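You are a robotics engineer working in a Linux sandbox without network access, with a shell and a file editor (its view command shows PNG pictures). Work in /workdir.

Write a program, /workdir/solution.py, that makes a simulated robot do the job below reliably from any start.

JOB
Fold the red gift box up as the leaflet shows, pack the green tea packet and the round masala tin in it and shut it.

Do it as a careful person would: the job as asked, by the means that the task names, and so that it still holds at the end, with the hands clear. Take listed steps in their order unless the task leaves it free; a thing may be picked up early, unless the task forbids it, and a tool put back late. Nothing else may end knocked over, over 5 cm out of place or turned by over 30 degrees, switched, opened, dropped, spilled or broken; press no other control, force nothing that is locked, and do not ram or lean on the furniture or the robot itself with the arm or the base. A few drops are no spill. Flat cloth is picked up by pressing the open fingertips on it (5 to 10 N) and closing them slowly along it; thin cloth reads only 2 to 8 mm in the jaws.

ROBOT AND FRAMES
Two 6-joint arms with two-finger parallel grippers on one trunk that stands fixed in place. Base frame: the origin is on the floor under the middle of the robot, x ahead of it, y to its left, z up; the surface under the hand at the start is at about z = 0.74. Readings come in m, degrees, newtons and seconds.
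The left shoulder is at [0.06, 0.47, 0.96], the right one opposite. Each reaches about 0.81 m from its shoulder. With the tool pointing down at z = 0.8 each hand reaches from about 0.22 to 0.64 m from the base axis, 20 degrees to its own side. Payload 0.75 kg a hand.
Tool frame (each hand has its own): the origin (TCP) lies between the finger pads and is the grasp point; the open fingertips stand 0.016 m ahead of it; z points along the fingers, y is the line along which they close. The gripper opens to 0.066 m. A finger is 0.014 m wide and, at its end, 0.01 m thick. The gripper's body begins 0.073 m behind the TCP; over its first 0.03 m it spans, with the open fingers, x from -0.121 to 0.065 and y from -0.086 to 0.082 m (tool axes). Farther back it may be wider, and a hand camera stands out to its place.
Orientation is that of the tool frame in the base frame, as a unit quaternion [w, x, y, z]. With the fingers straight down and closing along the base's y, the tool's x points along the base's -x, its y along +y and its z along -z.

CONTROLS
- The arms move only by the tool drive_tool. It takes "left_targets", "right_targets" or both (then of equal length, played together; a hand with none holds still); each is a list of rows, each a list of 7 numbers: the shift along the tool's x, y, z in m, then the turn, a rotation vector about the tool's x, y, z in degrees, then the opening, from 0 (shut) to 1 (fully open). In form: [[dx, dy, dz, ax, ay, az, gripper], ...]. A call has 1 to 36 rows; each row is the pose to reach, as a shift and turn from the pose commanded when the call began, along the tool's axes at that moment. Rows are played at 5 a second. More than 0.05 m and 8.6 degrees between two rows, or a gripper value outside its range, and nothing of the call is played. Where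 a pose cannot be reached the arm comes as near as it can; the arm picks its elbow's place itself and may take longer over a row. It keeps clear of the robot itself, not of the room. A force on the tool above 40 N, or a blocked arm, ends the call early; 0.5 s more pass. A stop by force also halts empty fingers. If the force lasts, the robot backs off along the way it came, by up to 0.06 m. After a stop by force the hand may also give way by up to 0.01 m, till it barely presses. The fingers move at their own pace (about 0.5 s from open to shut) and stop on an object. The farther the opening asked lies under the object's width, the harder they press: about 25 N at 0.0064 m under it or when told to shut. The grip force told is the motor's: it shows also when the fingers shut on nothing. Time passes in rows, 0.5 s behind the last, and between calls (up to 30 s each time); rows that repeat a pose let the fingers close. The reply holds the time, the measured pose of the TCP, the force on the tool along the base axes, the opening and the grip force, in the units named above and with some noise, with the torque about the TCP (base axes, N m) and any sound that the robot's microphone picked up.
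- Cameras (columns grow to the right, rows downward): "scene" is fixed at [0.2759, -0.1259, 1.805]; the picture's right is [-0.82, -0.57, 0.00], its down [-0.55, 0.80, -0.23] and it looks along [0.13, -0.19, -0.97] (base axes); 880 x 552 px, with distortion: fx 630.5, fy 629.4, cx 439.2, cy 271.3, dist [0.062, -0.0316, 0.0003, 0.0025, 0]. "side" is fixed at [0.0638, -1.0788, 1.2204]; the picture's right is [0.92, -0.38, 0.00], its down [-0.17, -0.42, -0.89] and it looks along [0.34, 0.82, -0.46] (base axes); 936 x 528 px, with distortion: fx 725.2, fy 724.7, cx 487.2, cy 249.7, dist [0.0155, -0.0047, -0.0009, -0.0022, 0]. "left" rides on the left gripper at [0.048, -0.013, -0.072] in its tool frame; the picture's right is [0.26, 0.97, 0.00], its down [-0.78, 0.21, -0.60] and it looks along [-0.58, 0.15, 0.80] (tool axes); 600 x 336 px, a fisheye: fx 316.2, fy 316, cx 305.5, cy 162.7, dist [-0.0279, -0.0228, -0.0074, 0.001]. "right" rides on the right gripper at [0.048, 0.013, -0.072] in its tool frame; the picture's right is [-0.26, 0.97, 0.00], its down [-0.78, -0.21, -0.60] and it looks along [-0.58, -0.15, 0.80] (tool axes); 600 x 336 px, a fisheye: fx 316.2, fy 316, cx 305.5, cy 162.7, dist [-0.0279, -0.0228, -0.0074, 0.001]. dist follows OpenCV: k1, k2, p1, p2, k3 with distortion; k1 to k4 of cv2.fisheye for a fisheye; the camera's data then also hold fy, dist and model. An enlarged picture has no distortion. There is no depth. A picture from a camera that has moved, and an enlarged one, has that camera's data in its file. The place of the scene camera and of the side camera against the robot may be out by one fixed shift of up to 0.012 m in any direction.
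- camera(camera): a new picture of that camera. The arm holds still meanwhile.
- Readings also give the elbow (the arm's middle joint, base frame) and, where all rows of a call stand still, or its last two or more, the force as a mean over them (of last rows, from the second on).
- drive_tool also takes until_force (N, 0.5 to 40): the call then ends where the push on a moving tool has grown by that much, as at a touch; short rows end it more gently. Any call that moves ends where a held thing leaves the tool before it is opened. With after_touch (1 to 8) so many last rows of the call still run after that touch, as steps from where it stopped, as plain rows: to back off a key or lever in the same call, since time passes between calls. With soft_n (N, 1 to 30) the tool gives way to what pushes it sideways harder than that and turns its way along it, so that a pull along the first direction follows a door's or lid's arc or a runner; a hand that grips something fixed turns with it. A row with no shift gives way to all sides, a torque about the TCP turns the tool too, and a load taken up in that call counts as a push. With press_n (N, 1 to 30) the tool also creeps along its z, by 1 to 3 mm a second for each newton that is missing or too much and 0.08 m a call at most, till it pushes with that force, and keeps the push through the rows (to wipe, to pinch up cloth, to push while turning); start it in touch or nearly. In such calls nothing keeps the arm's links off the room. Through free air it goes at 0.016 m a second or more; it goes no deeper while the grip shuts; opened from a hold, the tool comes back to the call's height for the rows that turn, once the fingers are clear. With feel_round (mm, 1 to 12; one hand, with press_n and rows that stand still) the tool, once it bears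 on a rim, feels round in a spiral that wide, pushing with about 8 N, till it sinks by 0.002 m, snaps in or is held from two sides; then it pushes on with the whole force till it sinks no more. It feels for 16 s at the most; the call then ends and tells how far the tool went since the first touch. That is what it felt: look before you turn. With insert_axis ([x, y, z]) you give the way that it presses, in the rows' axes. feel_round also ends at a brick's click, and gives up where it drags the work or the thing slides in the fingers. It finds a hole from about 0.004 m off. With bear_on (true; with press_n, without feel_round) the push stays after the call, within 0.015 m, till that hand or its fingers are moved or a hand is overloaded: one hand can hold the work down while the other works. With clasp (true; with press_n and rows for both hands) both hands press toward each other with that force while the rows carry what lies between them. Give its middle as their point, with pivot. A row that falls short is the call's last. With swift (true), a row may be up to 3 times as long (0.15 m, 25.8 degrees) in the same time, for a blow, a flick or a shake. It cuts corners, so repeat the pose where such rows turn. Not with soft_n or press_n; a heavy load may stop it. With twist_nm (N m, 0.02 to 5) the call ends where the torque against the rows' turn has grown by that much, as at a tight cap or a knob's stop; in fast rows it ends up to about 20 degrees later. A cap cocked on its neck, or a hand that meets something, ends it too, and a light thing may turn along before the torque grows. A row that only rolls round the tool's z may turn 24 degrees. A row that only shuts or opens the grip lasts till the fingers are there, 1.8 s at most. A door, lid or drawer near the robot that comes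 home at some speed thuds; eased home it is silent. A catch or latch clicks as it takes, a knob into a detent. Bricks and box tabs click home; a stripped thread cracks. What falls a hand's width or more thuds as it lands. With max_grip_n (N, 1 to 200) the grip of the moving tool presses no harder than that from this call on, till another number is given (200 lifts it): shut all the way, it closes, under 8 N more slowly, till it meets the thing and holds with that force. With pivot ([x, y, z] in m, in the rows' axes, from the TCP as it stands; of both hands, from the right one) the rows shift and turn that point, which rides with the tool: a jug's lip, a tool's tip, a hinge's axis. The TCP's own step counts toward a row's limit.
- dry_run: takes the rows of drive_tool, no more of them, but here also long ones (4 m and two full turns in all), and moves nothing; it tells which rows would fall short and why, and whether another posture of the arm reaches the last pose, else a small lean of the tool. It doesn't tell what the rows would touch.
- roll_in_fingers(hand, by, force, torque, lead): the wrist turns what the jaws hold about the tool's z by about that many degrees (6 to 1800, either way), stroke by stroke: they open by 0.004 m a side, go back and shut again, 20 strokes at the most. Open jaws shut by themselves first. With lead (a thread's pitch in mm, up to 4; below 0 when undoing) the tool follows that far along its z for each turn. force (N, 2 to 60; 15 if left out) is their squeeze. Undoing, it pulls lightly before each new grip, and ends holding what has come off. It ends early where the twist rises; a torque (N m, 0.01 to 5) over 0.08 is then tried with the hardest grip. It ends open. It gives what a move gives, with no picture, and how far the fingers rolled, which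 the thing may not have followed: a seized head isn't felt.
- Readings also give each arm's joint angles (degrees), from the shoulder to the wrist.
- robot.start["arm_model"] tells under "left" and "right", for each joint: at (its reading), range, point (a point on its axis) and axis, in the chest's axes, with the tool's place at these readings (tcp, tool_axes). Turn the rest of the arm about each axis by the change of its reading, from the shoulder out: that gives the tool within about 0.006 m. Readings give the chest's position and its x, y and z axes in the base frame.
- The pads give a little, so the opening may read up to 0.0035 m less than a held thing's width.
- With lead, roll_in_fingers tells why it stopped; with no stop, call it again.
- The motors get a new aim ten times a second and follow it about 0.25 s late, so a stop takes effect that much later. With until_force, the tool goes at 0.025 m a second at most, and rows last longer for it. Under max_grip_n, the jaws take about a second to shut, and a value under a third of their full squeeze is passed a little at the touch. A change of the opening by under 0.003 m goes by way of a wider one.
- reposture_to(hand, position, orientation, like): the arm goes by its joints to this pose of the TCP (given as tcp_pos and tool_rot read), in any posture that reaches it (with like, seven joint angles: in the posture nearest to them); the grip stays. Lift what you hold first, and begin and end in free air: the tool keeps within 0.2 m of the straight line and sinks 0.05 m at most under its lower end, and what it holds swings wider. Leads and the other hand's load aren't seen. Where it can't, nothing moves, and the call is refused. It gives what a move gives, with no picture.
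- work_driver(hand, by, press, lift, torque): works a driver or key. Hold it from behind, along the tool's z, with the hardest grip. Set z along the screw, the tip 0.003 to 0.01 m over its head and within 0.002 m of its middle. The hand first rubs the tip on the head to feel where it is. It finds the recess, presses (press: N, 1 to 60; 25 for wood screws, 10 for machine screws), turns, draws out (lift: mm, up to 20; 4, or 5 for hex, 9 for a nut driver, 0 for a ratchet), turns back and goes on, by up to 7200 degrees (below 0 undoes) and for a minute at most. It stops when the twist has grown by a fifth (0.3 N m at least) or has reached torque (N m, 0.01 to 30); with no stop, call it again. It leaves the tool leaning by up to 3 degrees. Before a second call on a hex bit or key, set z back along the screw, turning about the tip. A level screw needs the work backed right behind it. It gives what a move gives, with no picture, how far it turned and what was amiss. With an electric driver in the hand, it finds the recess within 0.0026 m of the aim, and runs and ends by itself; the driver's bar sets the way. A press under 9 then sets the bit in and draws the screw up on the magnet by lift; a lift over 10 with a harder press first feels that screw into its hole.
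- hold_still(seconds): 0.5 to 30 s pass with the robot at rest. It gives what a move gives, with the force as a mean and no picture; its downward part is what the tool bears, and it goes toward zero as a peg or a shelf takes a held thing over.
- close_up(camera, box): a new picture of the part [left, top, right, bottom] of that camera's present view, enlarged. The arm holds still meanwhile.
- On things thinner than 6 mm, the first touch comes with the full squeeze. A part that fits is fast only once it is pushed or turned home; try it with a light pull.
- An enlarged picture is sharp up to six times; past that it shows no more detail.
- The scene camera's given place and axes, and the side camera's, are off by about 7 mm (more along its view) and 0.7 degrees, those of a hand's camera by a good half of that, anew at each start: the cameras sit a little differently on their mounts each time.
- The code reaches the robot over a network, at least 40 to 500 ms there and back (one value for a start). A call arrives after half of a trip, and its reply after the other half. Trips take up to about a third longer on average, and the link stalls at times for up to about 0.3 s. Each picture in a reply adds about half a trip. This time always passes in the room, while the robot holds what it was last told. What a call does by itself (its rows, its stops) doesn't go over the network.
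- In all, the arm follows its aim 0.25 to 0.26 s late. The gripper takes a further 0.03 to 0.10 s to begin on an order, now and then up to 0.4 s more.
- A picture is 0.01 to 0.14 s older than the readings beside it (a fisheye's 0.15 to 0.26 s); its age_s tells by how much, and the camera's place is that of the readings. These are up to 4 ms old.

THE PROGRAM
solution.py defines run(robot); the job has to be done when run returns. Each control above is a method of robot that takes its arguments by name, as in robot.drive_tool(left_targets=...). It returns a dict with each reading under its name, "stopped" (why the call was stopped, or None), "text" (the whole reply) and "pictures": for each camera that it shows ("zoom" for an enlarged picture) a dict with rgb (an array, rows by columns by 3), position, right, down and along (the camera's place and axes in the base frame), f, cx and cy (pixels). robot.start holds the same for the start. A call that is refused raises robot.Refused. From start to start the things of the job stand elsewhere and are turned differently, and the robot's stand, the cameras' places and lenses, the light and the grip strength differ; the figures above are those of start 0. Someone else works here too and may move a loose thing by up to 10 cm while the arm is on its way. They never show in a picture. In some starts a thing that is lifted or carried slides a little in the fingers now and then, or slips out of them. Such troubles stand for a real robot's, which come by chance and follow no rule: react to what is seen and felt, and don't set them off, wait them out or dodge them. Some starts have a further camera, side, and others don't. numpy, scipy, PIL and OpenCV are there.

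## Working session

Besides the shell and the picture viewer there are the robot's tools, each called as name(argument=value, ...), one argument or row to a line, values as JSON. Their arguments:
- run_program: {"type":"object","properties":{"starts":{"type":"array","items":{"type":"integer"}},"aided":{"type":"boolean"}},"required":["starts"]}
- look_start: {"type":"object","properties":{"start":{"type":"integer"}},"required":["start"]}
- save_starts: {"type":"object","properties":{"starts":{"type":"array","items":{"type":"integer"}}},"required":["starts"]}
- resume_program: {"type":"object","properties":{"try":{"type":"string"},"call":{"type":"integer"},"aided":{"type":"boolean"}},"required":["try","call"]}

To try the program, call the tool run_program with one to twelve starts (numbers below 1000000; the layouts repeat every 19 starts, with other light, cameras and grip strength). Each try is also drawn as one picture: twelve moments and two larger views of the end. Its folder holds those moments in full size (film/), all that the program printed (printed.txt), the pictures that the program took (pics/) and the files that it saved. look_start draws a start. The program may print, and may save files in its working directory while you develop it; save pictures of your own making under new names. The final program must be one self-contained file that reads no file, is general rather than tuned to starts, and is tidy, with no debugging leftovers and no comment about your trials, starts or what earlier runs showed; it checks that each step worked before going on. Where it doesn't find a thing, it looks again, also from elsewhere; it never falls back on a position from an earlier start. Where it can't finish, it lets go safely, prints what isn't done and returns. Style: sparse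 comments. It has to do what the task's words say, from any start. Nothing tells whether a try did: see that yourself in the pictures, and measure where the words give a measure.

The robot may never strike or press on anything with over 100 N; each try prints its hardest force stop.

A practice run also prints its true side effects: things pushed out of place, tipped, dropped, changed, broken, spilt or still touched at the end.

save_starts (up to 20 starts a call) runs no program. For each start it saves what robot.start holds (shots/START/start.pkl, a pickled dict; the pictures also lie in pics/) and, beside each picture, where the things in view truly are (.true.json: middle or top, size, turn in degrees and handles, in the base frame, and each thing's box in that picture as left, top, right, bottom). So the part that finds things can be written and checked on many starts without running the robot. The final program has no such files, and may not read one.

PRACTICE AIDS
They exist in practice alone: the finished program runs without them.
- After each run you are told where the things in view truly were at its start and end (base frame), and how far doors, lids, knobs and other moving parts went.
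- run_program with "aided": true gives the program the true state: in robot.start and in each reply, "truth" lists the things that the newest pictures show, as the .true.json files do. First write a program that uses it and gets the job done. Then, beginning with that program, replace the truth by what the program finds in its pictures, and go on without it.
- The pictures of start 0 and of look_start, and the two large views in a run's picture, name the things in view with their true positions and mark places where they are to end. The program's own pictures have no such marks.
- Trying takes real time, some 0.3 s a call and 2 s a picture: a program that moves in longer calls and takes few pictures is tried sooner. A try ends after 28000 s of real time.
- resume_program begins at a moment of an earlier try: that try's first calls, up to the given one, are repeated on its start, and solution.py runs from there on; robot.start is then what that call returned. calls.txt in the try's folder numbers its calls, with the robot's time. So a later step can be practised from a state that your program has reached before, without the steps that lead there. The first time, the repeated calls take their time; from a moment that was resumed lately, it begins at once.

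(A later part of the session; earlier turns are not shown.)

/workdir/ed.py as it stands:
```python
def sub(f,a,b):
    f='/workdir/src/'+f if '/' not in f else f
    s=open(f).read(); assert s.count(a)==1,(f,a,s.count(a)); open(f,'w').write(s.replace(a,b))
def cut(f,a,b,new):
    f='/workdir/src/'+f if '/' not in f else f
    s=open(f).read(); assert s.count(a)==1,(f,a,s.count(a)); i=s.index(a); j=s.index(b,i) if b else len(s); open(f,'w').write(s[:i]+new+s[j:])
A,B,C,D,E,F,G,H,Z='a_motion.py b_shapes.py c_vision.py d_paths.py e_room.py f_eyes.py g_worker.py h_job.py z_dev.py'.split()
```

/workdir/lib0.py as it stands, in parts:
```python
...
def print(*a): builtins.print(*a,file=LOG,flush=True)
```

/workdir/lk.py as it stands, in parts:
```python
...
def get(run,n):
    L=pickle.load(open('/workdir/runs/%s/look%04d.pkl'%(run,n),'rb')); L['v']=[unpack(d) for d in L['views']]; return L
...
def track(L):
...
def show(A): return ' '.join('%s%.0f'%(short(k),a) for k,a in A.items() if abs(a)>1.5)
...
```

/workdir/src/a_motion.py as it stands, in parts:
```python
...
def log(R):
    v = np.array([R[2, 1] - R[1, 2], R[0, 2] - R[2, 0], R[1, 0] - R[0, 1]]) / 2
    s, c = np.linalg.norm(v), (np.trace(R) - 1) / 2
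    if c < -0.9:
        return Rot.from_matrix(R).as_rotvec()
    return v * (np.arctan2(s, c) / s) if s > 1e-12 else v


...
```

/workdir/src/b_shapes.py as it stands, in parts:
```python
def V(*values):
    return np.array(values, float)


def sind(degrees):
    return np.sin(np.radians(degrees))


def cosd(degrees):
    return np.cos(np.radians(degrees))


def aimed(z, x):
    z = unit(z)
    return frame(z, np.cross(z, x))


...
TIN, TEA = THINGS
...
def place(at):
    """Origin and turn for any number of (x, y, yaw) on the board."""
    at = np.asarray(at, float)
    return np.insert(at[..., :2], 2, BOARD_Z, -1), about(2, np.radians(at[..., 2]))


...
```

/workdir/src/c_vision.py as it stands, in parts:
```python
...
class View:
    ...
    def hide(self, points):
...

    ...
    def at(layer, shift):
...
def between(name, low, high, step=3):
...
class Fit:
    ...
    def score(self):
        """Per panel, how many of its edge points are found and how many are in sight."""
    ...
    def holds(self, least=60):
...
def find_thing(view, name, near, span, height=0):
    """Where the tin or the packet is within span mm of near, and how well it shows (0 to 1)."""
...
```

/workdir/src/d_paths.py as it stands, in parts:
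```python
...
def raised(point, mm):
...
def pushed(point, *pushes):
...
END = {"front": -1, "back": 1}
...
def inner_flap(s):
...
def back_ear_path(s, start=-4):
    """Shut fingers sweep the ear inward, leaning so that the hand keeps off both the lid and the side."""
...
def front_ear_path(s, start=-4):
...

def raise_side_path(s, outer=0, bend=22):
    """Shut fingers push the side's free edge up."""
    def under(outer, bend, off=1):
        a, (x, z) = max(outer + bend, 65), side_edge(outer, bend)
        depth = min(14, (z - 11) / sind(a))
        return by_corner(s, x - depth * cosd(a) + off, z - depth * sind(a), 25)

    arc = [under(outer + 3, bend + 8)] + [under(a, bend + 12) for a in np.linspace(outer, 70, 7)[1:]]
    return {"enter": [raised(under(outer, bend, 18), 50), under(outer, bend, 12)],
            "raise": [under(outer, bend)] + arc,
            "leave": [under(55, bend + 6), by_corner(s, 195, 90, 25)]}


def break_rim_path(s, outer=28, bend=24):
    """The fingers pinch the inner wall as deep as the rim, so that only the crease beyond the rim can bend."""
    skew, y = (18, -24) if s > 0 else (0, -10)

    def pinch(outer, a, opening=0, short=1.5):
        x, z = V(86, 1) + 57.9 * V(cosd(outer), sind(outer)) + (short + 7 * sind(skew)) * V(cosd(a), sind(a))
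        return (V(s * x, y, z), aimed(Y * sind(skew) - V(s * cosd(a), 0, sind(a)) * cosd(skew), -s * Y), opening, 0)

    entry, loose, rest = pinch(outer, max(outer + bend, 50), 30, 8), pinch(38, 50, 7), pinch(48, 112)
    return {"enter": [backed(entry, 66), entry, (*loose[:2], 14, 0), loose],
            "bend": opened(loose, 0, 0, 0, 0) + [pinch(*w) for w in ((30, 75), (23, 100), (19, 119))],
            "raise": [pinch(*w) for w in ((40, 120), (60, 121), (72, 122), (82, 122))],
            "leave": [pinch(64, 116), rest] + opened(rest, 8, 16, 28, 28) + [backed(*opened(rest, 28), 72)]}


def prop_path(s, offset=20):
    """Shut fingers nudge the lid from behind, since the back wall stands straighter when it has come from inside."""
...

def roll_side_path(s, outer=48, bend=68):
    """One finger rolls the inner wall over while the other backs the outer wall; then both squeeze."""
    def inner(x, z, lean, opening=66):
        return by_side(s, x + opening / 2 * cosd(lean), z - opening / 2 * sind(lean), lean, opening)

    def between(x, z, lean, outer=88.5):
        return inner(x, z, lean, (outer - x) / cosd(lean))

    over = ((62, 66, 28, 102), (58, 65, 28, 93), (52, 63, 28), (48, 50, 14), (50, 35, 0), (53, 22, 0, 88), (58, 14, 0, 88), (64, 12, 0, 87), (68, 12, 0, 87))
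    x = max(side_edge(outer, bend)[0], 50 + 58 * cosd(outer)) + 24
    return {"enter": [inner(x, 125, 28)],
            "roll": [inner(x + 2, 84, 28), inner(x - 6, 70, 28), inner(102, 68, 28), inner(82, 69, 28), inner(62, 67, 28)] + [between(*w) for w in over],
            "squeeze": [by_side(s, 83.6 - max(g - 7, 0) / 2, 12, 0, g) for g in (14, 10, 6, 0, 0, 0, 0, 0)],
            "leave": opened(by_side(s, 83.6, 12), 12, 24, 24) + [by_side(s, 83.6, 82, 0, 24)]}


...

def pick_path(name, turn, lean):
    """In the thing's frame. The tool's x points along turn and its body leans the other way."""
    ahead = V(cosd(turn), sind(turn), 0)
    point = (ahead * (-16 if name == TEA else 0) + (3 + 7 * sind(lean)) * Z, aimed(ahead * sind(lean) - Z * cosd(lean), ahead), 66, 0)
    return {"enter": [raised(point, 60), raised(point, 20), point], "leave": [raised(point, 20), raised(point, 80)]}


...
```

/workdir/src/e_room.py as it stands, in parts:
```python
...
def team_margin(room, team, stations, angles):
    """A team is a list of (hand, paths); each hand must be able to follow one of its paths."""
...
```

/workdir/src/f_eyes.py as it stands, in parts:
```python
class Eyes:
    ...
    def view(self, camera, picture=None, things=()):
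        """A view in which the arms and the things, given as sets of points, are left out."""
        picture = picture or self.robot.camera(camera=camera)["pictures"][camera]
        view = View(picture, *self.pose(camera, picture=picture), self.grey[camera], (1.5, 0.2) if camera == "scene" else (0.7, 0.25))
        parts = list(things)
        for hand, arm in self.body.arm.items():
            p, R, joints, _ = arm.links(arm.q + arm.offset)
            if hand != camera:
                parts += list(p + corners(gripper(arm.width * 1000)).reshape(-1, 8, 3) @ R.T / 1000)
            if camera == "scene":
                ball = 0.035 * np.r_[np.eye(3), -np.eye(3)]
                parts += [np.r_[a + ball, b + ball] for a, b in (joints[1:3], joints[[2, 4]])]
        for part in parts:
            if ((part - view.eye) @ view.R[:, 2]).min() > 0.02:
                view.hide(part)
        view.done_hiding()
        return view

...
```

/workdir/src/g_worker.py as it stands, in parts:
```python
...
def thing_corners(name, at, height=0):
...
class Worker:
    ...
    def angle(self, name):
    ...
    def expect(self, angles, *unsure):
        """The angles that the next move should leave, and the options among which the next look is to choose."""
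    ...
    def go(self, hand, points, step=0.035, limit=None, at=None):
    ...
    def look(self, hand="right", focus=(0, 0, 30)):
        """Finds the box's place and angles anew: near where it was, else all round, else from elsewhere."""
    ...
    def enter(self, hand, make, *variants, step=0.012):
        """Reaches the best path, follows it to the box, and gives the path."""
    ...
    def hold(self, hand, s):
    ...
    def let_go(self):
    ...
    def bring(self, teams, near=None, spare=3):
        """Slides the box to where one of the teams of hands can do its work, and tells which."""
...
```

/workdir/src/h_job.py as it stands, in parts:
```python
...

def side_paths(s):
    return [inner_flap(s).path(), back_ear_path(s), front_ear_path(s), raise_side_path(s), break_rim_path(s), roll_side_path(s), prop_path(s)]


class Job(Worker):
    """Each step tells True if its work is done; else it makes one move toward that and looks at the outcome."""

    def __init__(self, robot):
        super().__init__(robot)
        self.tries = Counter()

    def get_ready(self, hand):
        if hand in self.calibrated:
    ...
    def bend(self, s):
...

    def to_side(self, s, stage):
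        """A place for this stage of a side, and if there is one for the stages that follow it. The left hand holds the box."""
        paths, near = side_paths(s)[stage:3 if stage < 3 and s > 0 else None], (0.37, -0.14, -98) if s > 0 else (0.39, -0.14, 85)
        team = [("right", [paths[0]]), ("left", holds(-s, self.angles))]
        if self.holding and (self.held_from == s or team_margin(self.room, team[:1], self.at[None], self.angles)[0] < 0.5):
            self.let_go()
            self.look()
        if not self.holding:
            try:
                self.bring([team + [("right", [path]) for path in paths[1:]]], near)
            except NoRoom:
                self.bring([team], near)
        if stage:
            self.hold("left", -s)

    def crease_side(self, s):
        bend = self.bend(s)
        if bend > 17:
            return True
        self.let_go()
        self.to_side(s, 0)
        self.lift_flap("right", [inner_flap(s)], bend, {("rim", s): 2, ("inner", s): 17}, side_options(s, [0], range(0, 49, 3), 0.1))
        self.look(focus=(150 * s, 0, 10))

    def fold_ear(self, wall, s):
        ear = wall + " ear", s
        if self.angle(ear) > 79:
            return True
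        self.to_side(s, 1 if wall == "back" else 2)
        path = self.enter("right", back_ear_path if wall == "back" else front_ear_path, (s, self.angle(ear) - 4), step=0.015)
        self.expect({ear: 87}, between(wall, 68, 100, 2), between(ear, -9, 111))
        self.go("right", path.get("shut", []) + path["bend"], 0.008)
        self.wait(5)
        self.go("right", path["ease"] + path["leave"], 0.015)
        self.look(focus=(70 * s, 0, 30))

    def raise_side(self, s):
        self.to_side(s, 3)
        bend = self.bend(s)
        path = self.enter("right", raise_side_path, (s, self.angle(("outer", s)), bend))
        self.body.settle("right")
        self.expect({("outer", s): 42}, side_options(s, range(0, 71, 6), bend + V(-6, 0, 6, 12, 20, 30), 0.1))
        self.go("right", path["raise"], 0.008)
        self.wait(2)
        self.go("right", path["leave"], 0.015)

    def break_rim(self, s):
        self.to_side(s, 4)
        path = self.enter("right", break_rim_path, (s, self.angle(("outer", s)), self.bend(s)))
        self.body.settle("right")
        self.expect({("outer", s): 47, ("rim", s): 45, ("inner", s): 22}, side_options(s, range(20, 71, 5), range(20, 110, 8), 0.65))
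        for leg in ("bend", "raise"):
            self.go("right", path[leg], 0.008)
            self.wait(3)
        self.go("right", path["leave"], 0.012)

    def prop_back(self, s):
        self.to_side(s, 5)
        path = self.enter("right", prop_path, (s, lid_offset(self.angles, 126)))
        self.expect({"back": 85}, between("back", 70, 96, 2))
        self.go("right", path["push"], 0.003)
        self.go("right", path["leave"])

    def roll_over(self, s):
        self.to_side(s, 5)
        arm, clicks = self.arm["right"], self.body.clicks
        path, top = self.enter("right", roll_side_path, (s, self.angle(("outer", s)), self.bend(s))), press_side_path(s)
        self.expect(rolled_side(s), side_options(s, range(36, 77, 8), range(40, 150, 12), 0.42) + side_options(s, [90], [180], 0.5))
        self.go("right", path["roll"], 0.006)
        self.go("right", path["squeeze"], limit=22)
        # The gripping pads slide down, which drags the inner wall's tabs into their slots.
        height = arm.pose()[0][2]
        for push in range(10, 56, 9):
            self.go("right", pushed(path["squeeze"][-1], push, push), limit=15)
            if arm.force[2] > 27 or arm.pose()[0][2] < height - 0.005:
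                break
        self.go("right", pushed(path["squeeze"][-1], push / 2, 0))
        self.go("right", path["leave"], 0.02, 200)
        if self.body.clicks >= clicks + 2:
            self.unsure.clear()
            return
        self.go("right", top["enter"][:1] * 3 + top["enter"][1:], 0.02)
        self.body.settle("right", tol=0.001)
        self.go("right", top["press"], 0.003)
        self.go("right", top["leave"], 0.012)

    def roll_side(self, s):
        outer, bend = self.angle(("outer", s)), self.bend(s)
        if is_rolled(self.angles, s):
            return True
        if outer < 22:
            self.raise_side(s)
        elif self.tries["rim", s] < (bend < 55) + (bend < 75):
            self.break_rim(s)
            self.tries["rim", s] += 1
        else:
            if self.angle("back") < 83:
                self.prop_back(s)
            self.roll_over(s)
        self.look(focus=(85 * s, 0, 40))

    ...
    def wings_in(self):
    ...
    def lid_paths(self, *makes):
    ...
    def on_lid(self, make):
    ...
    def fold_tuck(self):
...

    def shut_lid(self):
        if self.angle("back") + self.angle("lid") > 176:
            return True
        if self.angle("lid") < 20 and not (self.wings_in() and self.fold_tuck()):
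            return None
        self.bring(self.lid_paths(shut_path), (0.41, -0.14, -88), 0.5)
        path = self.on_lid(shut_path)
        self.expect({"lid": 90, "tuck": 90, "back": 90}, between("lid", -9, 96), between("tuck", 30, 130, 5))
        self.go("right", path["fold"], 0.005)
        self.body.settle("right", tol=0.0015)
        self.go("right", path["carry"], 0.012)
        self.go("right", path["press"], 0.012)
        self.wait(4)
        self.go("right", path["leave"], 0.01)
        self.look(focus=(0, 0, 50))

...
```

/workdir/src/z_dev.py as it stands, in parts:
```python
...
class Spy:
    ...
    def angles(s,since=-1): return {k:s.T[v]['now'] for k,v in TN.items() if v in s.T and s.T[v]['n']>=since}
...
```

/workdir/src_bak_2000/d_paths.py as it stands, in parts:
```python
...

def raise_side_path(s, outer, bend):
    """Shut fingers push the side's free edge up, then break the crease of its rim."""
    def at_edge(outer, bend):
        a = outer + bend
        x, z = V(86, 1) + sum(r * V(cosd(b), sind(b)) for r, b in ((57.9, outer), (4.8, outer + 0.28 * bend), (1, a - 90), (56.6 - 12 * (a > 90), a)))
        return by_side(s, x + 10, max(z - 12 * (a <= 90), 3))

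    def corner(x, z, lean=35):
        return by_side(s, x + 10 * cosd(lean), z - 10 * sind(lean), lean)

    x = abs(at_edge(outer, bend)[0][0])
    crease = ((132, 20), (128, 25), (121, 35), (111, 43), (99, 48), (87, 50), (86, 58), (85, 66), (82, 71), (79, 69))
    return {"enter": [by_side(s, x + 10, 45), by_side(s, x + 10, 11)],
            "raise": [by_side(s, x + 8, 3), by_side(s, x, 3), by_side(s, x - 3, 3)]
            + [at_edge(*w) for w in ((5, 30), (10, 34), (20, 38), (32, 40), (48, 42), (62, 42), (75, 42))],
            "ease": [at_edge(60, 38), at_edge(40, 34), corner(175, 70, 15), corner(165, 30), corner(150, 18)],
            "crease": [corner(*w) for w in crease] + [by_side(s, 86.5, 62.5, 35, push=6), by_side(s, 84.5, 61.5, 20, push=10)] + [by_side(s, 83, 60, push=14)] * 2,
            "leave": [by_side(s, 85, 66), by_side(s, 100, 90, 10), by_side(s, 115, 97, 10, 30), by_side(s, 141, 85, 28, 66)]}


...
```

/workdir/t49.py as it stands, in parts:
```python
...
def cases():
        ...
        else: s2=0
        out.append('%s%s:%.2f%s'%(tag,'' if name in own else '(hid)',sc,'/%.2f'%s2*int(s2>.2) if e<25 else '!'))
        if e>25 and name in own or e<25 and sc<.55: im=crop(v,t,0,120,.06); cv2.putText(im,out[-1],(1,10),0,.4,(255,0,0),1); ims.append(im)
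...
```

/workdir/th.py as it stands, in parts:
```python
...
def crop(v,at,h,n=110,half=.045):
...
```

```bash
cd /workdir; for d in runs/085_* runs/082_*; do echo -n "$d: "; awk '/^STEP 1[23]/{p=1; printf "[%s] ",$2} /^STEP 14/{p=0} p&&/look/&&/\|/{split($0,a,"|"); n=split(a[2],w," "); for(i=1;i<=n;i++) if(w[i]~/^b[0-9]/) printf "%s ",w[i]} p&&/slide/{printf "S(%s %s %s) ",$(NF-3),$(NF-2),$(NF-1)}' $d/log.txt; echo; done; grep -A25 "STEP 13" runs/085_start40/log.txt | head -50; cat mock.py
```

```text
runs/085_start38: [12] b79 [12] b79 [12] b85 [12] [13] b85 S(0.375 -0.2 -412.5) b85 b85 [13] b85 [13] S(0.435 -0.1 -480.) b85 b85 [13] b85 [13] b85 [13] b85 [13] b85 [13] b85 [13] b85 [13] 
runs/085_start40: [12] b80 [12] b80 [12] b85 [12] [13] b85 S(0.39 -0.2 -412.5) b85 b85 [13] b85 [13] b85 [13] 
runs/085_start41: [12] b78 [12] b78 [12] b85 [12] [13] b85 S(0.36 -0.18 -405.) b85 b85 [13] b84 [13] S(0.435 -0.1 -480.) b84 S(0.435 -0.1 -480.) b84 b84 [13] b84 [13] 
runs/085_start43: [12] b79 [12] b79 [12] b84 [12] [13] b84 S(0.48 -0.02 -457.5) b84 b84 [13] b84 [13] b85 [13] 
runs/085_start46: [12] b81 [12] b80 [12] b85 [12] [13] b85 S(0.36 -0.18 -405.) b85 b85 [13] b85 [13] S(0.36 -0.18 -405.) b85 b85 [13] b85 [13] S(0.435 -0.1 -480.) b85 b85 [13] b85 [13] 
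runs/085_start47: [12] b79 [12] b79 [12] b85 [12] [13] b85 S(0.375 -0.2 -412.5) b85 b85 [13] b85 [13] S(0.435 -0.1 -480.) b85 b85 [13] b85 [13] b85 [13] b85 [13] b85 [13] b85 [13] b85 [13] 
runs/085_start48: 
runs/085_start50: 
runs/085_start51: 
runs/085_start52: [12] b79 [12] b79 [12] b84 [12] [13] b84 S(0.42 -0.02 -112.5) b84 S(0.42 -0.02 -112.5) b84 S(0.42 -0.02 -112.5) b84 S(0.42 -0.02 -112.5) b84 b84 [13] b84 S(0.435 -0.1 -120.) b84 b84 [13] b85 [13] 
runs/085_start54: [12] b80 [12] b79 [12] b85 [12] [13] b85 S(0.42 -0.02 -112.5) b85 b85 [13] b85 S(0.435 -0.1 -120.) b85 b85 [13] b85 [13] 
runs/085_start56: [12] b79 [12] b79 [12] b86 [12] [13] b86 S(0.39 -0.2 -412.5) b86 b86 [13] b86 [13] b86 [13] S(0.435 -0.1 -480.) b86 b86 [13] b86 [13] 
runs/082_start19: [12] b81 [12] b68 [12] b66 [12] b68 [12] b68 b68 [12] b68 [12] 
runs/082_start20: [12] b79 [12] b75 [12] b72 [12] b69 [12] b69 [12] b69 [12] b63 
runs/082_start21: [12] b80 [12] b78 [12] b73 [12] b72 [12] S(0.39 -0.14 -277.5) b72 b71 [12] b70 [12] b64 
runs/082_start22: [12] b79 [12] b72 [12] b70 [12] b70 [12] b66 [12] b64 [12] b64 
runs/082_start23: [12] b77 [12] b77 [12] b71 [12] b71 [12] b69 [12] b66 [12] b66 
runs/082_start25: [12] b79 [12] b77 [12] b74 [12] b71 [12] b71 [12] b71 [12] b64 
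runs/082_start26: [12] b81 [12] b79 [12] b76 [12] b67 [12] b68 S(0.39 -0.14 -277.5) b68 b68 [12] b68 [12] b68 
runs/082_start29: 
runs/082_start30: [12] b81 [12] b78 [12] b74 [12] b74 [12] b63 [12] b63 [12] 
runs/082_start32: [12] b81 [12] b73 [12] b69 [12] b69 [12] b69 [12] b69 [12] 
runs/082_start34: [12] b80 [12] b76 [12] b72 [12] b72 [12] b68 [12] b65 [12] b64 
runs/082_start36: [12] b81 [12] b75 [12] b72 [12] b71 [12] b68 [12] b68 [12] b68 
STEP 13 roll_side 1 call 586 t1092
   look 593 t1105 475/547 e 0.5 0.7 -0.4  | f86 b85 fe+89 be+86 i+20 fe-90 be-90 o-90 r-88 i-92
   thing 594 mas 120 0 score 0.75 err [3.7 0.1 0. ]
   thing 594 tea 120 0 score 0.97 err [ 2.5 -0.1 -0.4]
  slide 594 right [ 28. -59.  38.] 0 [   0.392   -0.14  -277.877] [   0.39   -0.2  -412.5 ]
   glance 600 t1128 354/416 e 0.2 0.0 -0.5  
   look 610 t1148 615/688 e -0.3 -0.2 -0.9  | f85 b85 fe+89 be+86 i+20 fe-90 be-90 o-90 r-88 i-92
  slid off by [0.7 0.3 0.1]
   glance 616 t1162 298/352 e -0.1 -0.6 -0.9  
   glance 626 t1175 383/438 e -1.9 -0.9 -0.0 f-4  
   look 635 t1191 468/510 e -0.4 -1.6 -0.8 f-5  | f90 b85 fe+89 be+86 o+30 i+22 fe-90 be-90 o-90 r-88 i-92
STEP 13 roll_side 1 call 635 t1191
   glance 640 t1203 341/412 e -0.8 -1.1 -0.8 f-6  
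   look 654 t1234 397/446 e -1.5 -1.1 -0.7 f-6 r+-8 i++9  | f90 b85 fe+89 be+88 o+43 r+48 i+19 fe-90 be-90 o-90 r-88 i-92
STEP 13 roll_side 1 call 654 t1234
   glance 659 t1256 309/340 e -1.2 -1.2 -0.7 f-6 r+-8 i++9  
  TEXT 666 heard: click, click
   look 674 t1281 381/419 e -1.3 -0.8 -0.6  | f90 b85 fe+90 be+90 o+90 r+89 i+90 fe-90 be-90 o-90 r-88 i-92
STEP 13 roll_side 1 call 674 t1281
STEP 14 pack round masala tin call 674 t1281
   thing 678 mas 120 0 score 0.75 err [3.2 0.2 0. ]
   thing 678 tea 120 0 score 0.96 err [ 2.6 -0.  -0.4]
  slide 678 right [ 28. -56.  38.] 0 [   0.387   -0.197 -412.04 ] [   0.36   -0.02 -442.5 ]
   glance 685 t1309 339/366 e -1.2 -1.0 -0.6  
   look 694 t1325 385/479 e -1.0 0.5 -0.5  | f90 b85 fe+90 be+90 o+90 r+89 i+90 fe-90 be-90 o-90 r-88 i-92
  slid off by [-0.2  1.   0.5]
   thing 699 mas 42 0 score 0.81 err [ 1.4 -1.7  0. ]
   glance 712 t1360 265/279 e 0.1 -0.8 -0.6  
   thing 717 mas 18 88 score 0.86 err [-0.6 -0.2  0. ]
   look 727 t1379 576/614 e -0.3 0.1 -0.5  | f90 b85 fe+90 be+90 o+90 r+89 i+90 fe-90 be-90 o-90 r-88 i-92
   thing 727 mas 54 2 score 0.40 err [1.  0.8 0. ]
   thing 727 mas 54 2 score 0.36 err [ 5.  -3.9  0. ]
STEP 14 pack round masala tin call 727 t1379
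STEP 15 make_room call 727 t1379
   glance 732 t1388 309/362 e -0.0 -0.4 -0.6  
   look 740 t1401 577/612 e 0.1 0.0 -0.5  | f90 b85 fe+90 be+90 o+90 r+89 i+90 fe-90 be-90 o-90 r-88 i-92
   thing 740 mas 54 2 score 0.45 err [0.1 0.9 0. ]
   thing 740 mas 54 2 score 0.19 err [ 4.1 -4.5  0. ]
STEP 15 make_room call 740 t1401
STEP 16 pack green tea packet call 740 t1401
   thing 744 tea 42 0 score 0.77 err [ 0.1  0.8 -1.4]
   glance 757 t1439 280/293 e 0.1 -0.5 -0.6  
   thing 762 tea 18 88 score 0.47 err [-14.8  -2.4  -0.4]
   look 772 t1457 590/625 e 0.4 0.2 -0.2  | f90 b85 fe+90 be+90 o+90 r+89 i+90 fe-90 be-90 o-90 r-88 i-92
from loc import *
import traceback
_g={}
for _f in sorted(glob.glob('/workdir/src/[a-y]_*.py')): exec(compile(open(_f).read(),_f,'exec'))
class Fake:
    class Refused(Exception): pass
    def __init__(s,n):
        s.start=load(n); s.r={k:v for k,v in s.start.items() if k!='pictures'}; s.a={h:Arm(s.start,h) for h in HANDS}; s.t=0; s.n=0; s.min={h:0.001 for h in HANDS}
        s.r.update(text='',stopped=None)
    def put(s,h,p,R,q=None):
        a=s.a[h]; q=a.nearest(p+TIP*R[:,2],R,a.q if q is None else q)[0]; x,y,z,w=Rot.from_matrix(R).as_quat()
        s.r.update({h+'_tcp_pos':p,h+'_tool_rot':[w,x,y,z],h+'_joint angles':np.insert(np.degrees(q*a.sign),2,0)}); a.read(s.r)
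    def drive_tool(s,max_grip_n=None,**k):
        for key,rows in k.items():
            h=key.split('_')[0]; p0,R0=s.a[h].told; p0=p0-TIP*R0[:,2]; last=np.zeros(7); assert 1<=len(rows)<=36
            for r in rows:
                r=np.array(r); assert np.linalg.norm(r[:3]-last[:3])<.0501,('step',r,last)
                assert np.degrees(np.linalg.norm(log(exp(np.radians(last[3:6])).T@exp(np.radians(r[3:6])))))<8.6; last=r
                s.put(h,p0+R0@r[:3],R0@exp(np.radians(r[3:6])))
            s.r[h+'_grip_width']=max(r[6]*OPEN,s.min[h])
        s.t+=len(rows)/5+.8; s.n+=1; return dict(s.r)
    def reposture_to(s,hand,position,orientation,like):
        w,x,y,z=orientation; s.put(hand,np.array(position),Rot.from_quat([x,y,z,w]).as_matrix(),np.radians(like)[JOINTS]*s.a[hand].sign); s.t+=5; s.n+=1; return dict(s.r)
    def hold_still(s,seconds): s.t+=seconds+.3; s.n+=1; return dict(s.r)
    def camera(s,camera): s.t+=.5; s.n+=1; return {'pictures':s.start['pictures']}
def find_thing(view,name,near,span,height=0): return V(*near),.9
Body.settle=lambda s,*a,**k: setattr(s.robot,'t',s.robot.t+1.5)
class Mock(Job):
    def find_blank(s): return None
    def calibrate(s,hand):
        s.park(partner(hand)); s.park(hand); s.find_blank(); vs=s.viewpoints(hand,15 if hand=='right' else 11); s.out+=' %d views'%len(vs)
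        for q in vs: s.travel(hand,q,OPEN)
        s.park(hand); s.calibrated.add(hand)
    def find_thing(s,name):
        if name in s.room.things: s.out+=' RAKED'; s.room.things[name]=s.room.things[name]+(-.06,.035,0)
        else: s.room.things[name]=tat(s.T[name])
    def check_things(s): pass
    def glance(s,h): s.robot.t+=2
    def has(s,h,n): return True
    def look(s,hand='right',focus=(0,0,30)):
        q=s.lookout(hand,focus,0); s.out+=' L' if q is not s.arm[hand].aim else ' NOLOOKOUT'; s.travel(hand,q); s.unsure=[]; s.robot.t+=3; return [None]
    def slide(s,h,path,flip,way): s.out+=' [%s %s]'%(h[0]+str(path['hold'][-1][0][:2].round()),way[-1]); super().slide(h,path,flip,way)
    def pick(s,name,*g): s.out+=' pick%s'%(g,); super().pick(name,*g)
    def set_down(s,hand,path,at=None): s.out+=' down%s'%(at,); super().set_down(hand,path,at)
    def achieve(s,step,*args,**k):
        if step.__name__==UPTO: raise Trouble('end')
        s.out=''; t0,c0=s.robot.t,time.process_time()
        def logged(*a):
            try: return step(*a)
            except Trouble as e: s.out+='\n     TROUBLE %s %s'%(e,[f.name for f in traceback.extract_tb(e.__traceback__)][1:6]); raise
        try: super().achieve(logged,*args,moves=5+2*(step.__name__ in('clear_place',)))
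        finally:
            if VERB or 'TROUBLE' in s.out or 'NOLOOK' in s.out: print('  ',step.__name__,*args,'sim %.0f cpu %.0f'%(s.robot.t-t0,time.process_time()-c0),re.sub(' +',' ',s.out),flush=True)
VERB='-v' in sys.argv
import os; UPTO=os.environ.get('UPTO')
if __name__=='__main__':
  for n in map(int,[a for a in sys.argv[1:] if a!='-v']):
    r=Fake(n); j=Mock(r); j.T={**truth(n%19+19*(n<19)),**truth(n)}; j.at=tat(j.T['red gift box']); j.room.board=tat(j.T['grey work board']); c0=time.process_time()
    j.eyes.view=lambda *a,**k: None
    print('LAYOUT',n,flush=True); j.work(); print('  total sim %.0f calls %d cpu %.0f'%(r.t,r.n,time.process_time()-c0),flush=True)
```

```bash
cd /workdir; export OMP_NUM_THREADS=1; cat tea.txt; python3 t42.py; cat t43.py; cat t45.py | head -30
```

```text
38 F [   0.375   -0.197 -412.202] tilt 43 x.Z -0.68 ['left'] [-74.  66.  39.  25.  36. -36.] flip0 m5.3 grip -31 wr-wr 164 hand-hand 128 fore-hand 143 hand-fore 164 fore-fore 164
41 F [   0.357   -0.183 -404.569] tilt 43 x.Z -0.68 ['left'] [-77.  64.  44.  35.  39. -53.] flip0 m5.3 grip -27 wr-wr 170 hand-hand 133 fore-hand 147 hand-fore 170 fore-fore 170
47 F [   0.374   -0.2   -412.301] tilt 43 x.Z -0.68 ['left'] [-74.  67.  39.  25.  36. -36.] flip0 m5.2 grip -30 wr-wr 166 hand-hand 129 fore-hand 144 hand-fore 166 fore-fore 166
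56 F [   0.39    -0.2   -412.033] tilt 50 x.Z -0.77 ['left'] [-73.  64.  47.  39.  26. -50.] flip0 m6.1 grip -14 wr-wr 189 hand-hand 141 fore-hand 160 hand-fore 189 fore-fore 189
56 F [   0.378   -0.205 -413.295] tilt 49 x.Z -0.76 [] [-74.  64.  47.  37.  27. -48.] flip0 m5.1 grip -16 wr-wr 187 hand-hand 140 fore-hand 158 hand-fore 187 fore-fore 187
46 F [   0.354   -0.177 -404.675] tilt 43 x.Z -0.68 ['left'] [-77.  63.  45.  35.  39. -53.] flip0 m5.3 grip -32 wr-wr 164 hand-hand 128 fore-hand 143 hand-fore 164 fore-fore 164
40 ok [   0.388   -0.199 -412.307] tilt 50 x.Z -0.77 ['left'] [-73.  64.  48.  39.  25. -50.] flip0 m6.0 grip -16 wr-wr 187 hand-hand 139 fore-hand 159 hand-fore 187 fore-fore 187
43 ok [   0.482   -0.024 -457.149] tilt 50 x.Z -0.77 ['left'] [-37.  47.  83. -69.  46. 111.] flip0 m5.2 grip -12 wr-wr 192 hand-hand 144 fore-hand 162 hand-fore 192 fore-fore 192
54 ok [   0.438   -0.096 -119.184] tilt 36 x.Z 0.59 ['left'] [-45.  59.  50. -38.  66. -90.]
46 ok [   0.436   -0.092 -480.454] tilt 36 x.Z 0.59 ['left'] [-45.  60.  49. -38.  66. -90.]
47 ok [   0.443   -0.095 -479.927] tilt 36 x.Z 0.59 ['left'] [-45.  61.  47. -38.  67. -91.] flip1 m2.2 grip 10 wr-wr 141 hand-hand 116 fore-hand 125 hand-fore 141 fore-fore 141
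56 ok [   0.44    -0.097 -480.239] tilt 36 x.Z 0.59 ['left'] [-45.  60.  48. -38.  67. -91.] flip1 m-0.2 grip 13 wr-wr 144 hand-hand 119 fore-hand 128 hand-fore 144 fore-fore 144
from t42 import *
j=restore('085_start40',635); room=j.room; room.things={}; room.board=None
ang=j.angles
St=np.stack(np.meshgrid(np.arange(0.3,0.62,0.02),np.arange(-0.4,0.12,0.02),np.arange(-150,-20,7.5),indexing='ij'),-1).reshape(-1,3)
tall=tall_points(ang)
class R0(Room):
    def off_board(s,p): return np.full(p.shape[:-2],-99.)
room.__class__=R0
def M(h,p): return room.margin(h,p,St,tall)
m={'raise':M('right',raise_side_path(1)),'break':M('right',break_rim_path(1,30,22)),'roll':M('right',roll_side_path(1,39,56)),'roll0':M('right',roll_side_path(1)),'prop':M('right',prop_path(1))}
for v in ((50,1),(43,1),(56,1),(36,-1),(25,-1),(45,-1),(10,-1)): m[v]=M('left',clamp_path(-1,*v))
pickle.dump((St,m),open('t43.pkl','wb'))
for k,x in m.items(): print(k,[(x[:,f]>3).sum() for f in (0,1)])
def show(keys):
    t=np.min([m[k].max(-1) for k in keys],0); print(keys,(t>3).sum(),(t>6).sum())
    for yaw in np.unique(St[t>3,2]):
        ok=(t>3)&(St[:,2]==yaw); i=np.flatnonzero(ok)[t[ok].argmax()]; print('   yaw',yaw,ok.sum(),'x %.2f-%.2f y %.2f..%.2f'%(St[ok,0].min(),St[ok,0].max(),St[ok,1].min(),St[ok,1].max()),'best',St[i,:2],round(t[i],1),[int(m[k][i].argmax()) for k in keys])
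show(['break']); show(['raise','roll']); show(['raise','break','roll'])
for v in ((50,1),(56,1),(36,-1),(25,-1)): show(['raise','break','roll',v])
# clearance between the hands and to the box
def dense(bl): return np.vstack([np.stack(np.meshgrid(*[np.linspace(a,b,4) for a,b in zip(*B)]),-1).reshape(-1,3) for B in bl])
for v in ((50,1),(43,1),(56,1),(60,1),(36,-1),(25,-1),(45,-1),(10,-1)):
    p,R,_,_=clamp_path(-1,*v)['hold'][-1]; pts=p+dense(gripper(2))@R.T; o=[]
    for path in (break_rim_path(1,30,22),roll_side_path(1,39,56),raise_side_path(1)):
        o.append(min(gap_to(gripper(w[2]),(pts-w[0])@w[1]).min() for leg in path.values() for w in leg))
    print(v,np.round(o),'box',gap_to(gripper(30)[2:],(dots(ang)-p)@R).min().round(),'low',pts[:,2].min().round(),pts[64*2:,2].min().round())
from t42 import *
def rep(j,hand,pt,flip,at,tag):
    a=j.arm[hand]; p,R,g,_=j.world([pt],at)[0]; q=a.ik(p,R,flip)[0]; p,R,J,_=a.links(q); bl=gripper(1000*g)
    H=p+corners(bl)@R.T/1000; x,y,z=H.T*1000
    tr=np.max([x-172,np.abs(y)-655,np.abs(z-813)-33],0); i=tr.argmin()
    F=np.linspace(J[2],J[4],10)
    print(tag,'trunk %.0f blk%d'%(tr[i],i//8),H[i].round(3),'open %.0f'%j.room.open_air(H),'minx',H[x.argmin()].round(3),'wrist',J[4].round(3),'elbow',J[2].round(3),np.degrees(q).round())
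for s,n,res in ((46,528,'F'),(46,546,'F'),(46,592,'ok'),(41,523,'ok'),(38,602,'ok')):
    j=restore('085_start%d'%s,n); rep(j,'left',clamp_path(-1,43,1)['hold'][-1],0,j.at,'%d %s'%(s,res))
j=restore('085_start48',139)
for at,res in ((V(.285,-.2,-158),'F'),(V(.297,-.199,-158),'ok'),(V(.283,-.215,-161.6),'F')):
  for f in ear_flaps('front',-1):
    m=j.room.margin('right',f.path(),at[None])[0]
    if m.max()>0: rep(j,'right',f.path()[-2],m.argmax(),at,'lift %s %.1f'%(res,m.max()))
```

```bash
cd /workdir; cp -r src src_bak_0300; python3 - <<'E'
from ed import *
cut(H,"def side_paths(s):","class Job",'''def side_paths(s, stage, shape):
    """The path for this stage of a side that has this shape, and those for the stages that can follow at the same place."""
    def shaped(make, name, usual):
        return make(s, *(shape if name == stage else usual))

    ears = {"crease": inner_flap(s).path(), "back": back_ear_path(s), "front": front_ear_path(s)}
    wall = {"raise": shaped(raise_side_path, "raise", (0, 22)), "break": shaped(break_rim_path, "break", (30, 22)),
            **({"prop": prop_path(s)} if s < 0 else {}), "roll": shaped(roll_side_path, "roll", (39, 56))}
    paths = {**ears, **wall} if s < 0 else ears if stage in ears else wall
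    return list(paths.values())[list(paths).index(stage):]


''')
cut(H,"    def to_side(","    def crease_side",'''    def shape(self, s):
        return self.angle(("outer", s)), self.bend(s)

    def to_side(self, s, stage):
        """A place for this stage of a side, and if there is one for the stages that follow it. The left hand holds the box."""
        paths = side_paths(s, stage, self.shape(s))
        near = (0.39, -0.14, 85) if s < 0 else (0.37, -0.14, -98) if stage in ("crease", *END) else (0.42, -0.16, -48)
        team = [("right", [paths[0]]), ("left", holds(-s, self.angles))]
        if self.holding and (self.held_from == s or team_margin(self.room, team[:1], self.at[None], self.angles)[0] < 0.5):
            self.let_go()
            self.look()
        if not self.holding:
            try:
                self.bring([team + [("right", [path]) for path in paths[1:]]], near)
            except NoRoom:
                self.bring([team], near)
        if stage != "crease":
            self.hold("left", -s)

''')
sub(H,"self.to_side(s, 0)",'self.to_side(s, "crease")')
sub(H,'self.to_side(s, 1 if wall == "back" else 2)','self.to_side(s, wall)')
sub(H,"self.to_side(s, 3)",'self.to_side(s, "raise")')
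sub(H,"self.to_side(s, 4)",'self.to_side(s, "break")')
sub(H,'''self.to_side(s, 5)
        path = self.enter("right", prop_path''','''self.to_side(s, "prop")
        path = self.enter("right", prop_path''')
sub(H,"self.to_side(s, 5)",'self.to_side(s, "roll")')
sub(H,'break_rim_path, (s, self.angle(("outer", s)), self.bend(s)))','break_rim_path, (s, *self.shape(s)))')
sub(H,'roll_side_path, (s, self.angle(("outer", s)), self.bend(s)))','roll_side_path, (s, *self.shape(s)))')
sub(H,'raise_side_path, (s, self.angle(("outer", s)), bend))','raise_side_path, (s, *self.shape(s)))')
sub(H,'''outer, bend = self.angle(("outer", s)), self.bend(s)
        if is_rolled''','''outer, bend = self.shape(s)
        if is_rolled''')
sub(H,'if self.angle("back") < 83:','if s < 0 and self.angle("back") < 83:')
sub(D,"def break_rim_path(s, outer=28, bend=24)","def break_rim_path(s, outer, bend)")
sub(D,"def roll_side_path(s, outer=48, bend=68)","def roll_side_path(s, outer, bend)")
sub(D,"def raise_side_path(s, outer=0, bend=22)","def raise_side_path(s, outer, bend)")
sub(F,'''for a, b in (joints[1:3], joints[[2, 4]])]
''','''for a, b in (joints[1:3], joints[[2, 4]])]
        if camera == "scene":
            parts += [V(*product((0, 0.172), (y, y + 0.131), (0.78, 0.846))) for y in np.arange(-0.655, 0.6, 0.131)]
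''')
E
cat tea.txt; for d in runs/085_start{38,40,41,43,46,52,54,56}; do echo $d; awk '/^STEP 20/{p=1} p' $d/log.txt | cut -c1-210 | head -14; done | head -90
```

```text
runs/085_start38
STEP 20 shut_lid call 1038 t2354
   glance 1042 t2365 195/229 e 0.3 -1.7 0.0  
   look 1058 t2394 419/452 e 0.7 -1.5 0.0 l-7 t+11  | f90 b85 l97 t82 fe+90 be+90 w+91 o+90 r+89 i+90 fe-90 be-90 w-94 o-90 r-89 i-90
STEP 20 shut_lid call 1058 t2394
  slide 1058 right [ 28. -56.  38.] 0 [   0.411   -0.18  -448.774] [   0.54   -0.18 -472.5 ]
   glance 1062 t2413 292/308 e 0.9 -1.5 0.1 l-6 t+11  
   look 1071 t2435 451/480 e 1.1 -1.2 0.4 t+13  | f91 b84 l98 t81 fe+90 be+90 w+91 o+90 r+89 i+90 fe-90 be-90 w-94 o-90 r-89 i-90
  slid off by [7.1 2.4 1. ]
  STOP 1072 stopped in row 19 (right hand): the force on the tool passed its limit at 42 N (the readings are from after th
  TROUBLE 1073 a hand was stopped ['shut_lid', 'on_lid', 'enter', 'reach', 'travel_to']
   look 1081 233/482 NOHOLD
   look 1081 233/482 NOHOLD
   look 1087 t2472 505/534 e 1.4 -2.3 -0.3 t+12  | f91 b84 l98 t81 fe+90 be+90 w+91 o+90 r+89 i+90 fe-90 be-90 w-94 o-90 r-89 i-90
STEP 20 shut_lid call 1087 t2472
runs/085_start40
STEP 20 shut_lid call 852 t1630
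   glance 856 t1638 466/493 e -0.1 -1.4 -0.9  
   look 874 t1680 1013/1113 e -0.8 -0.8 -0.7 t+6  | f90 b86 l97 t82 fe+90 be+90 w+92 o+90 r+89 i+90 fe-90 be-90 w-93 o-90 r-88 i-92
STEP 20 shut_lid call 874 t1680
END 876 t1696 f90 b86 l97 t82 fe+90 be+90 w+92 o+90 r+89 i+90 fe-90 be-90 w-93 o-90 r-88 i-92
runs/085_start41
STEP 20 shut_lid call 892 t1730
   glance 896 t1737 460/492 e 0.8 0.7 0.3  
   look 911 t1763 498/513 e 0.3 0.2 -0.2 f+7 l-7 t+8  | f90 b85 l97 t82 fe+90 be+90 w+93 o+90 r+87 i+92 fe-90 be-90 w-92 o-90 r-88 i-91
STEP 20 shut_lid call 911 t1763
  slide 911 right [ 28. -52.  38.] 0 [   0.389   -0.158 -453.438] [   0.54   -0.16 -472.5 ]
   glance 915 t1779 305/380 e -0.8 1.3 -0.4 f+6 l-7 t+8  
   look 924 t1798 547/581 e 0.9 1.0 -0.0 f+6 t+9  | f91 b84 l98 t80 fe+90 be+90 w+93 o+90 r+87 i+92 fe-90 be-90 w-92 o-90 r-88 i-91
  slid off by [7.8 1.5 1.3]
  STOP 925 stopped in row 21 (right hand): the force on the tool passed its limit at 40 N (the readings are from after th
  TROUBLE 926 a hand was stopped ['shut_lid', 'on_lid', 'enter', 'reach', 'travel_to']
   look 933 186/450 NOHOLD
   look 933 186/450 NOHOLD
   look 939 t1831 435/461 e 1.0 1.6 -0.2 f+6 t+9  | f91 b84 l98 t81 fe+90 be+90 w+93 o+90 r+87 i+92 fe-90 be-90 w-92 o-90 r-88 i-91
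STEP 20 shut_lid call 939 t1831
runs/085_start43
STEP 20 shut_lid call 805 t1891
   glance 809 t1906 189/200 e 0.5 -0.8 0.3  
   look 828 t1955 747/786 e 0.7 0.2 -0.0 t+35  | f90 b86 l96 t83 fe+90 be+90 w+92 o+90 r+88 i+92 fe-90 be-90 w-95 o-90 r-87 i-92
STEP 20 shut_lid call 828 t1955
END 830 t1971 f90 b86 l96 t83 fe+90 be+90 w+92 o+90 r+88 i+92 fe-90 be-90 w-95 o-90 r-87 i-92
runs/085_start46
STEP 20 shut_lid call 889 t1918
   glance 893 t1926 450/475 e -0.9 -1.1 -0.1  
   look 905 t1951 472/500 e -1.0 -0.6 -0.1 t+13  | f90 b85 l97 t82 fe+90 be+90 w+93 o+90 r+88 i+91 fe-90 be-90 w-92 o-90 r-88 i-92
STEP 20 shut_lid call 905 t1951
END 907 t1962 f90 b85 l97 t82 fe+90 be+90 w+93 o+90 r+88 i+91 fe-90 be-90 w-92 o-90 r-88 i-92
runs/085_start52
STEP 20 shut_lid call 910 t1899
   glance 914 t1908 471/495 e 0.1 0.2 -0.6 r-+3  
   look 928 t1933 458/474 e 0.5 -0.5 0.3 f+6 t+8 r-+3  | f90 b85 l97 t82 fe+90 be+90 w+94 o+90 r+88 i+91 fe-90 be-90 w-93 o-90 r-87 i-92
STEP 20 shut_lid call 928 t1933
END 930 t1947 f90 b85 l97 t82 fe+90 be+90 w+94 o+90 r+88 i+91 fe-90 be-90 w-93 o-90 r-87 i-92
runs/085_start54
STEP 20 shut_lid call 826 t1850
   glance 830 t1859 414/438 e -0.3 -0.1 0.3  
   look 851 t1909 1014/1069 e -1.1 -0.1 0.4 f+6 l-4 t+7  | f90 b85 l97 t82 fe+90 be+90 w+93 o+90 r+88 i+92 fe-90 be-90 w-92 o-90 r-88 i-91
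STEP 20 shut_lid call 851 t1909
END 853 t1925 f90 b85 l97 t82 fe+90 be+90 w+93 o+90 r+88 i+92 fe-90 be-90 w-92 o-90 r-88 i-91
runs/085_start56
STEP 20 shut_lid call 883 t2191
   glance 887 t2201 422/468 e -0.1 -0.9 0.2  
   look 904 t2237 488/500 e -0.7 -0.3 -0.5 f+6 t+17  | f90 b86 l97 t82 fe+90 be+90 w+94 o+90 r+90 i+89 fe-90 be-90 w-91 o-90 r-88 i-91
STEP 20 shut_lid call 904 t2237
END 905 t2253 f90 b86 l97 t82 fe+90 be+90 w+94 o+90 r+90 i+89 fe-90 be-90 w-91 o-90 r-88 i-91
```

```bash
cd /workdir; python3 - <<'E'
from ed import *
cut(H,"    def shut_lid(self):","        path = self.on_lid(shut_path)",'''    def press_lid(self):
        path = self.enter("right", press_lid_path, *product((self.angle("back") + self.angle("lid"),), range(0, 360, 90)))
        self.expect({"lid": 97}, between("lid", 40, 103))
        self.go("right", path["press"], 0.005)
        self.go("right", path["leave"], 0.01)
        self.look(focus=(0, 0, 50))

    def shut_lid(self):
        slope = self.angle("back") + self.angle("lid")
        if slope > 174:
            return True
        if slope > 150:
            return self.press_lid()
        if self.angle("lid") < 20:
            if not (self.wings_in() and self.fold_tuck()):
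                return None
            self.bring(self.lid_paths(shut_path), (0.41, -0.14, -88), 0.5)
''')
sub(H,'''self.expect({"lid": 90, "tuck": 90, "back": 90}, between("lid", -9, 96), between("tuck", 30, 130, 5))''','''self.expect({"lid": 97, "tuck": 82}, between("lid", -8, 103), between("tuck", 32, 130, 5))''')
sub(D,"def pick_path(",'''def press_lid_path(slope, turn):
    """Open fingertips press the front of a lid that is nearly shut."""
    point = (V(0, -18, 60), aimed(-Z, V(cosd(turn), sind(turn), 0)), 30, 0)
    above = raised(point, 109 * sind(slope) + 8)
    return {"enter": [raised(above, 35), above], "press": pushed(point, 0, 5, 8, 8, 8, 8), "leave": [point, raised(above, 35)]}


def pick_path(''')
E
cat > t53.py <<'E'
from lk import *
for run,n in (('085_start38',1058),('085_start41',911),('085_start40',874),('085_start43',828),('085_start46',905),('085_start52',928),('085_start54',851),('085_start56',904)):
    fs=[f for f in sorted(glob.glob('runs/%s/look*.pkl'%run)) if int(f[-8:-4])<=n][-1]
    L=get(run,int(fs[-8:-4])); L['angles'].update(lid=97,tuck=82,back=85); L['unsure']=[between("lid", -8, 103), between("tuck", 32, 130, 5)]
    fit=track(L); print(run,len(L['v']),show({k:a for k,a in fit.angles.items() if isinstance(k,str)}),'|',show({k:a for k,a in L['tangles'].items() if isinstance(k,str)}),{k:round(v) for k,v in fit.leads.items()},[int(c.sum()) for c in fit.score()])
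E
OMP_NUM_THREADS=1 python3 t53.py; cat tea.txt
```

```text
Traceback (most recent call last):
  File "/workdir/t53.py", line 5, in <module>
    fit=track(L); print(run,len(L['v']),show({k:a for k,a in fit.angles.items() if isinstance(k,str)}),'|',show({k:a for k,a in L['tangles'].items() if isinstance(k,str)}),{k:round(v) for k,v in fit.leads.items()},[int(c.sum()) for c in fit.score()])
                                                                                                                                                                               ~~~~~^^^
OverflowError: cannot convert float infinity to integer
```

```bash
cd /workdir; export OMP_NUM_THREADS=1; pkill -f t49.py; sed -i 's/round(v) for/float(np.round(v)) for/' t53.py; python3 t53.py; cat > t54.py <<'E'
from t49 import *
out=[]; ims=[]
for tag,v,own,T in cases():
    if TEA not in own: continue
    t=tat(T[TEA]); at,sc=find_thing(v,TEA,t,42)
    r,g,b=np.moveaxis(np.log(v.rgb),2,0); green=np.clip((np.minimum(g-r,g-b+0.03)-0.02)/0.07,0,1)*(g>-2.2)
    v.hide(thing_corners(TEA,at)); other=cv2.blur(green*v.free,(25,25)).max()
    out.append('%s:%.2f%s'%(tag,sc,'/%.1f'%other if other>.3 else ''))
    if sc<.6: im=crop(v,t,0,100,.07); cv2.putText(im,out[-1],(1,10),0,.4,(255,0,0),1); ims.append(im)
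print(*out); ims+=[ims[0]*0]*(-len(ims)%11); cv2.imwrite('v/w.png',np.vstack([np.hstack(ims[i:i+11]) for i in range(0,len(ims),11)]))
E
python3 t54.py
```

```text
085_start38 2 f90 b85 l97 t87 | f90 b85 l97 t82 {'lid': inf, 'tuck': 9.0} [385, 409]
085_start41 2 f89 b85 l99 t93 | f90 b85 l97 t82 {'lid': inf, 'tuck': 11.0} [471, 481]
085_start40 2 f90 b86 l99 t84 | f90 b86 l97 t82 {'lid': inf, 'tuck': 8.0} [519, 580]
085_start43 2 f90 b87 l95 t118 | f90 b86 l96 t83 {'lid': inf, 'tuck': 1.0} [377, 395]
085_start46 2 f91 b85 l98 t95 | f90 b85 l97 t82 {'lid': inf, 'tuck': 11.0} [472, 500]
085_start52 2 f96 b85 l107 t82 | f90 b85 l97 t82 {'lid': inf, 'tuck': 9.0} [460, 475]
085_start54 2 f91 b85 l100 t83 | f90 b85 l97 t82 {'lid': inf, 'tuck': 9.0} [477, 507]
085_start56 2 f95 b86 l98 t97 | f90 b86 l97 t82 {'lid': inf, 'tuck': 8.0} [488, 500]
s0:0.54 s1:0.39 s2:0.41 s3:0.39/0.3 s4:0.49 s5:0.40 s6:0.47 s7:0.68 s8:0.53 s9:0.13 s10:0.66 s11:0.47 s12:0.24 s13:0.52 s14:0.49 s15:0.47 s16:0.22 s17:0.37 s18:0.44 s19:0.43 s20:0.42 s21:0.72 s22:0.29 s23:0.72/0.5 s24:0.64 s25:0.64 s26:0.56 s27:0.47 s28:0.45 s29:0.49 s30:0.46 s31:0.23 s32:0.81 s33:0.37 s34:0.57 s35:0.25 s36:0.33 s37:0.46 s50:0.30/0.6 s51:0.57 s52:0.21 s100:0.43 s101:0.46 s102:0.42 s103:0.43 s104:0.36 s105:0.47 s106:0.24 s107:0.35 s108:0.66 s109:0.51 s110:0.47 s111:0.22 s112:0.45 s113:0.73 s114:0.47 s115:0.04 s116:0.68 s117:0.23 s118:0.35 s119:0.01 s120:0.40 s121:0.45 s122:0.52 s123:0.44 s124:0.62 s125:0.44 s126:0.33 s127:0.51 s128:0.69 s129:0.46 s130:0.28 s131:0.48 s132:0.58 s133:0.49 s134:0.55 s135:0.58 s136:0.45 r19:0.43 r20:0.44 r21:0.78 r22:0.90 r23:0.78/0.4 r25:0.75 r26:0.65 r29:0.49 r30:0.53 r32:0.81 r34:0.69 r36:0.48 r38:0.46 r40:0.86 r41:0.69 r43:0.64 r46:0.68 r47:0.40 r48:0.77 r50:0.59/0.5 r51:0.59 r52:0.59 r54:0.44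 r56:0.69
```

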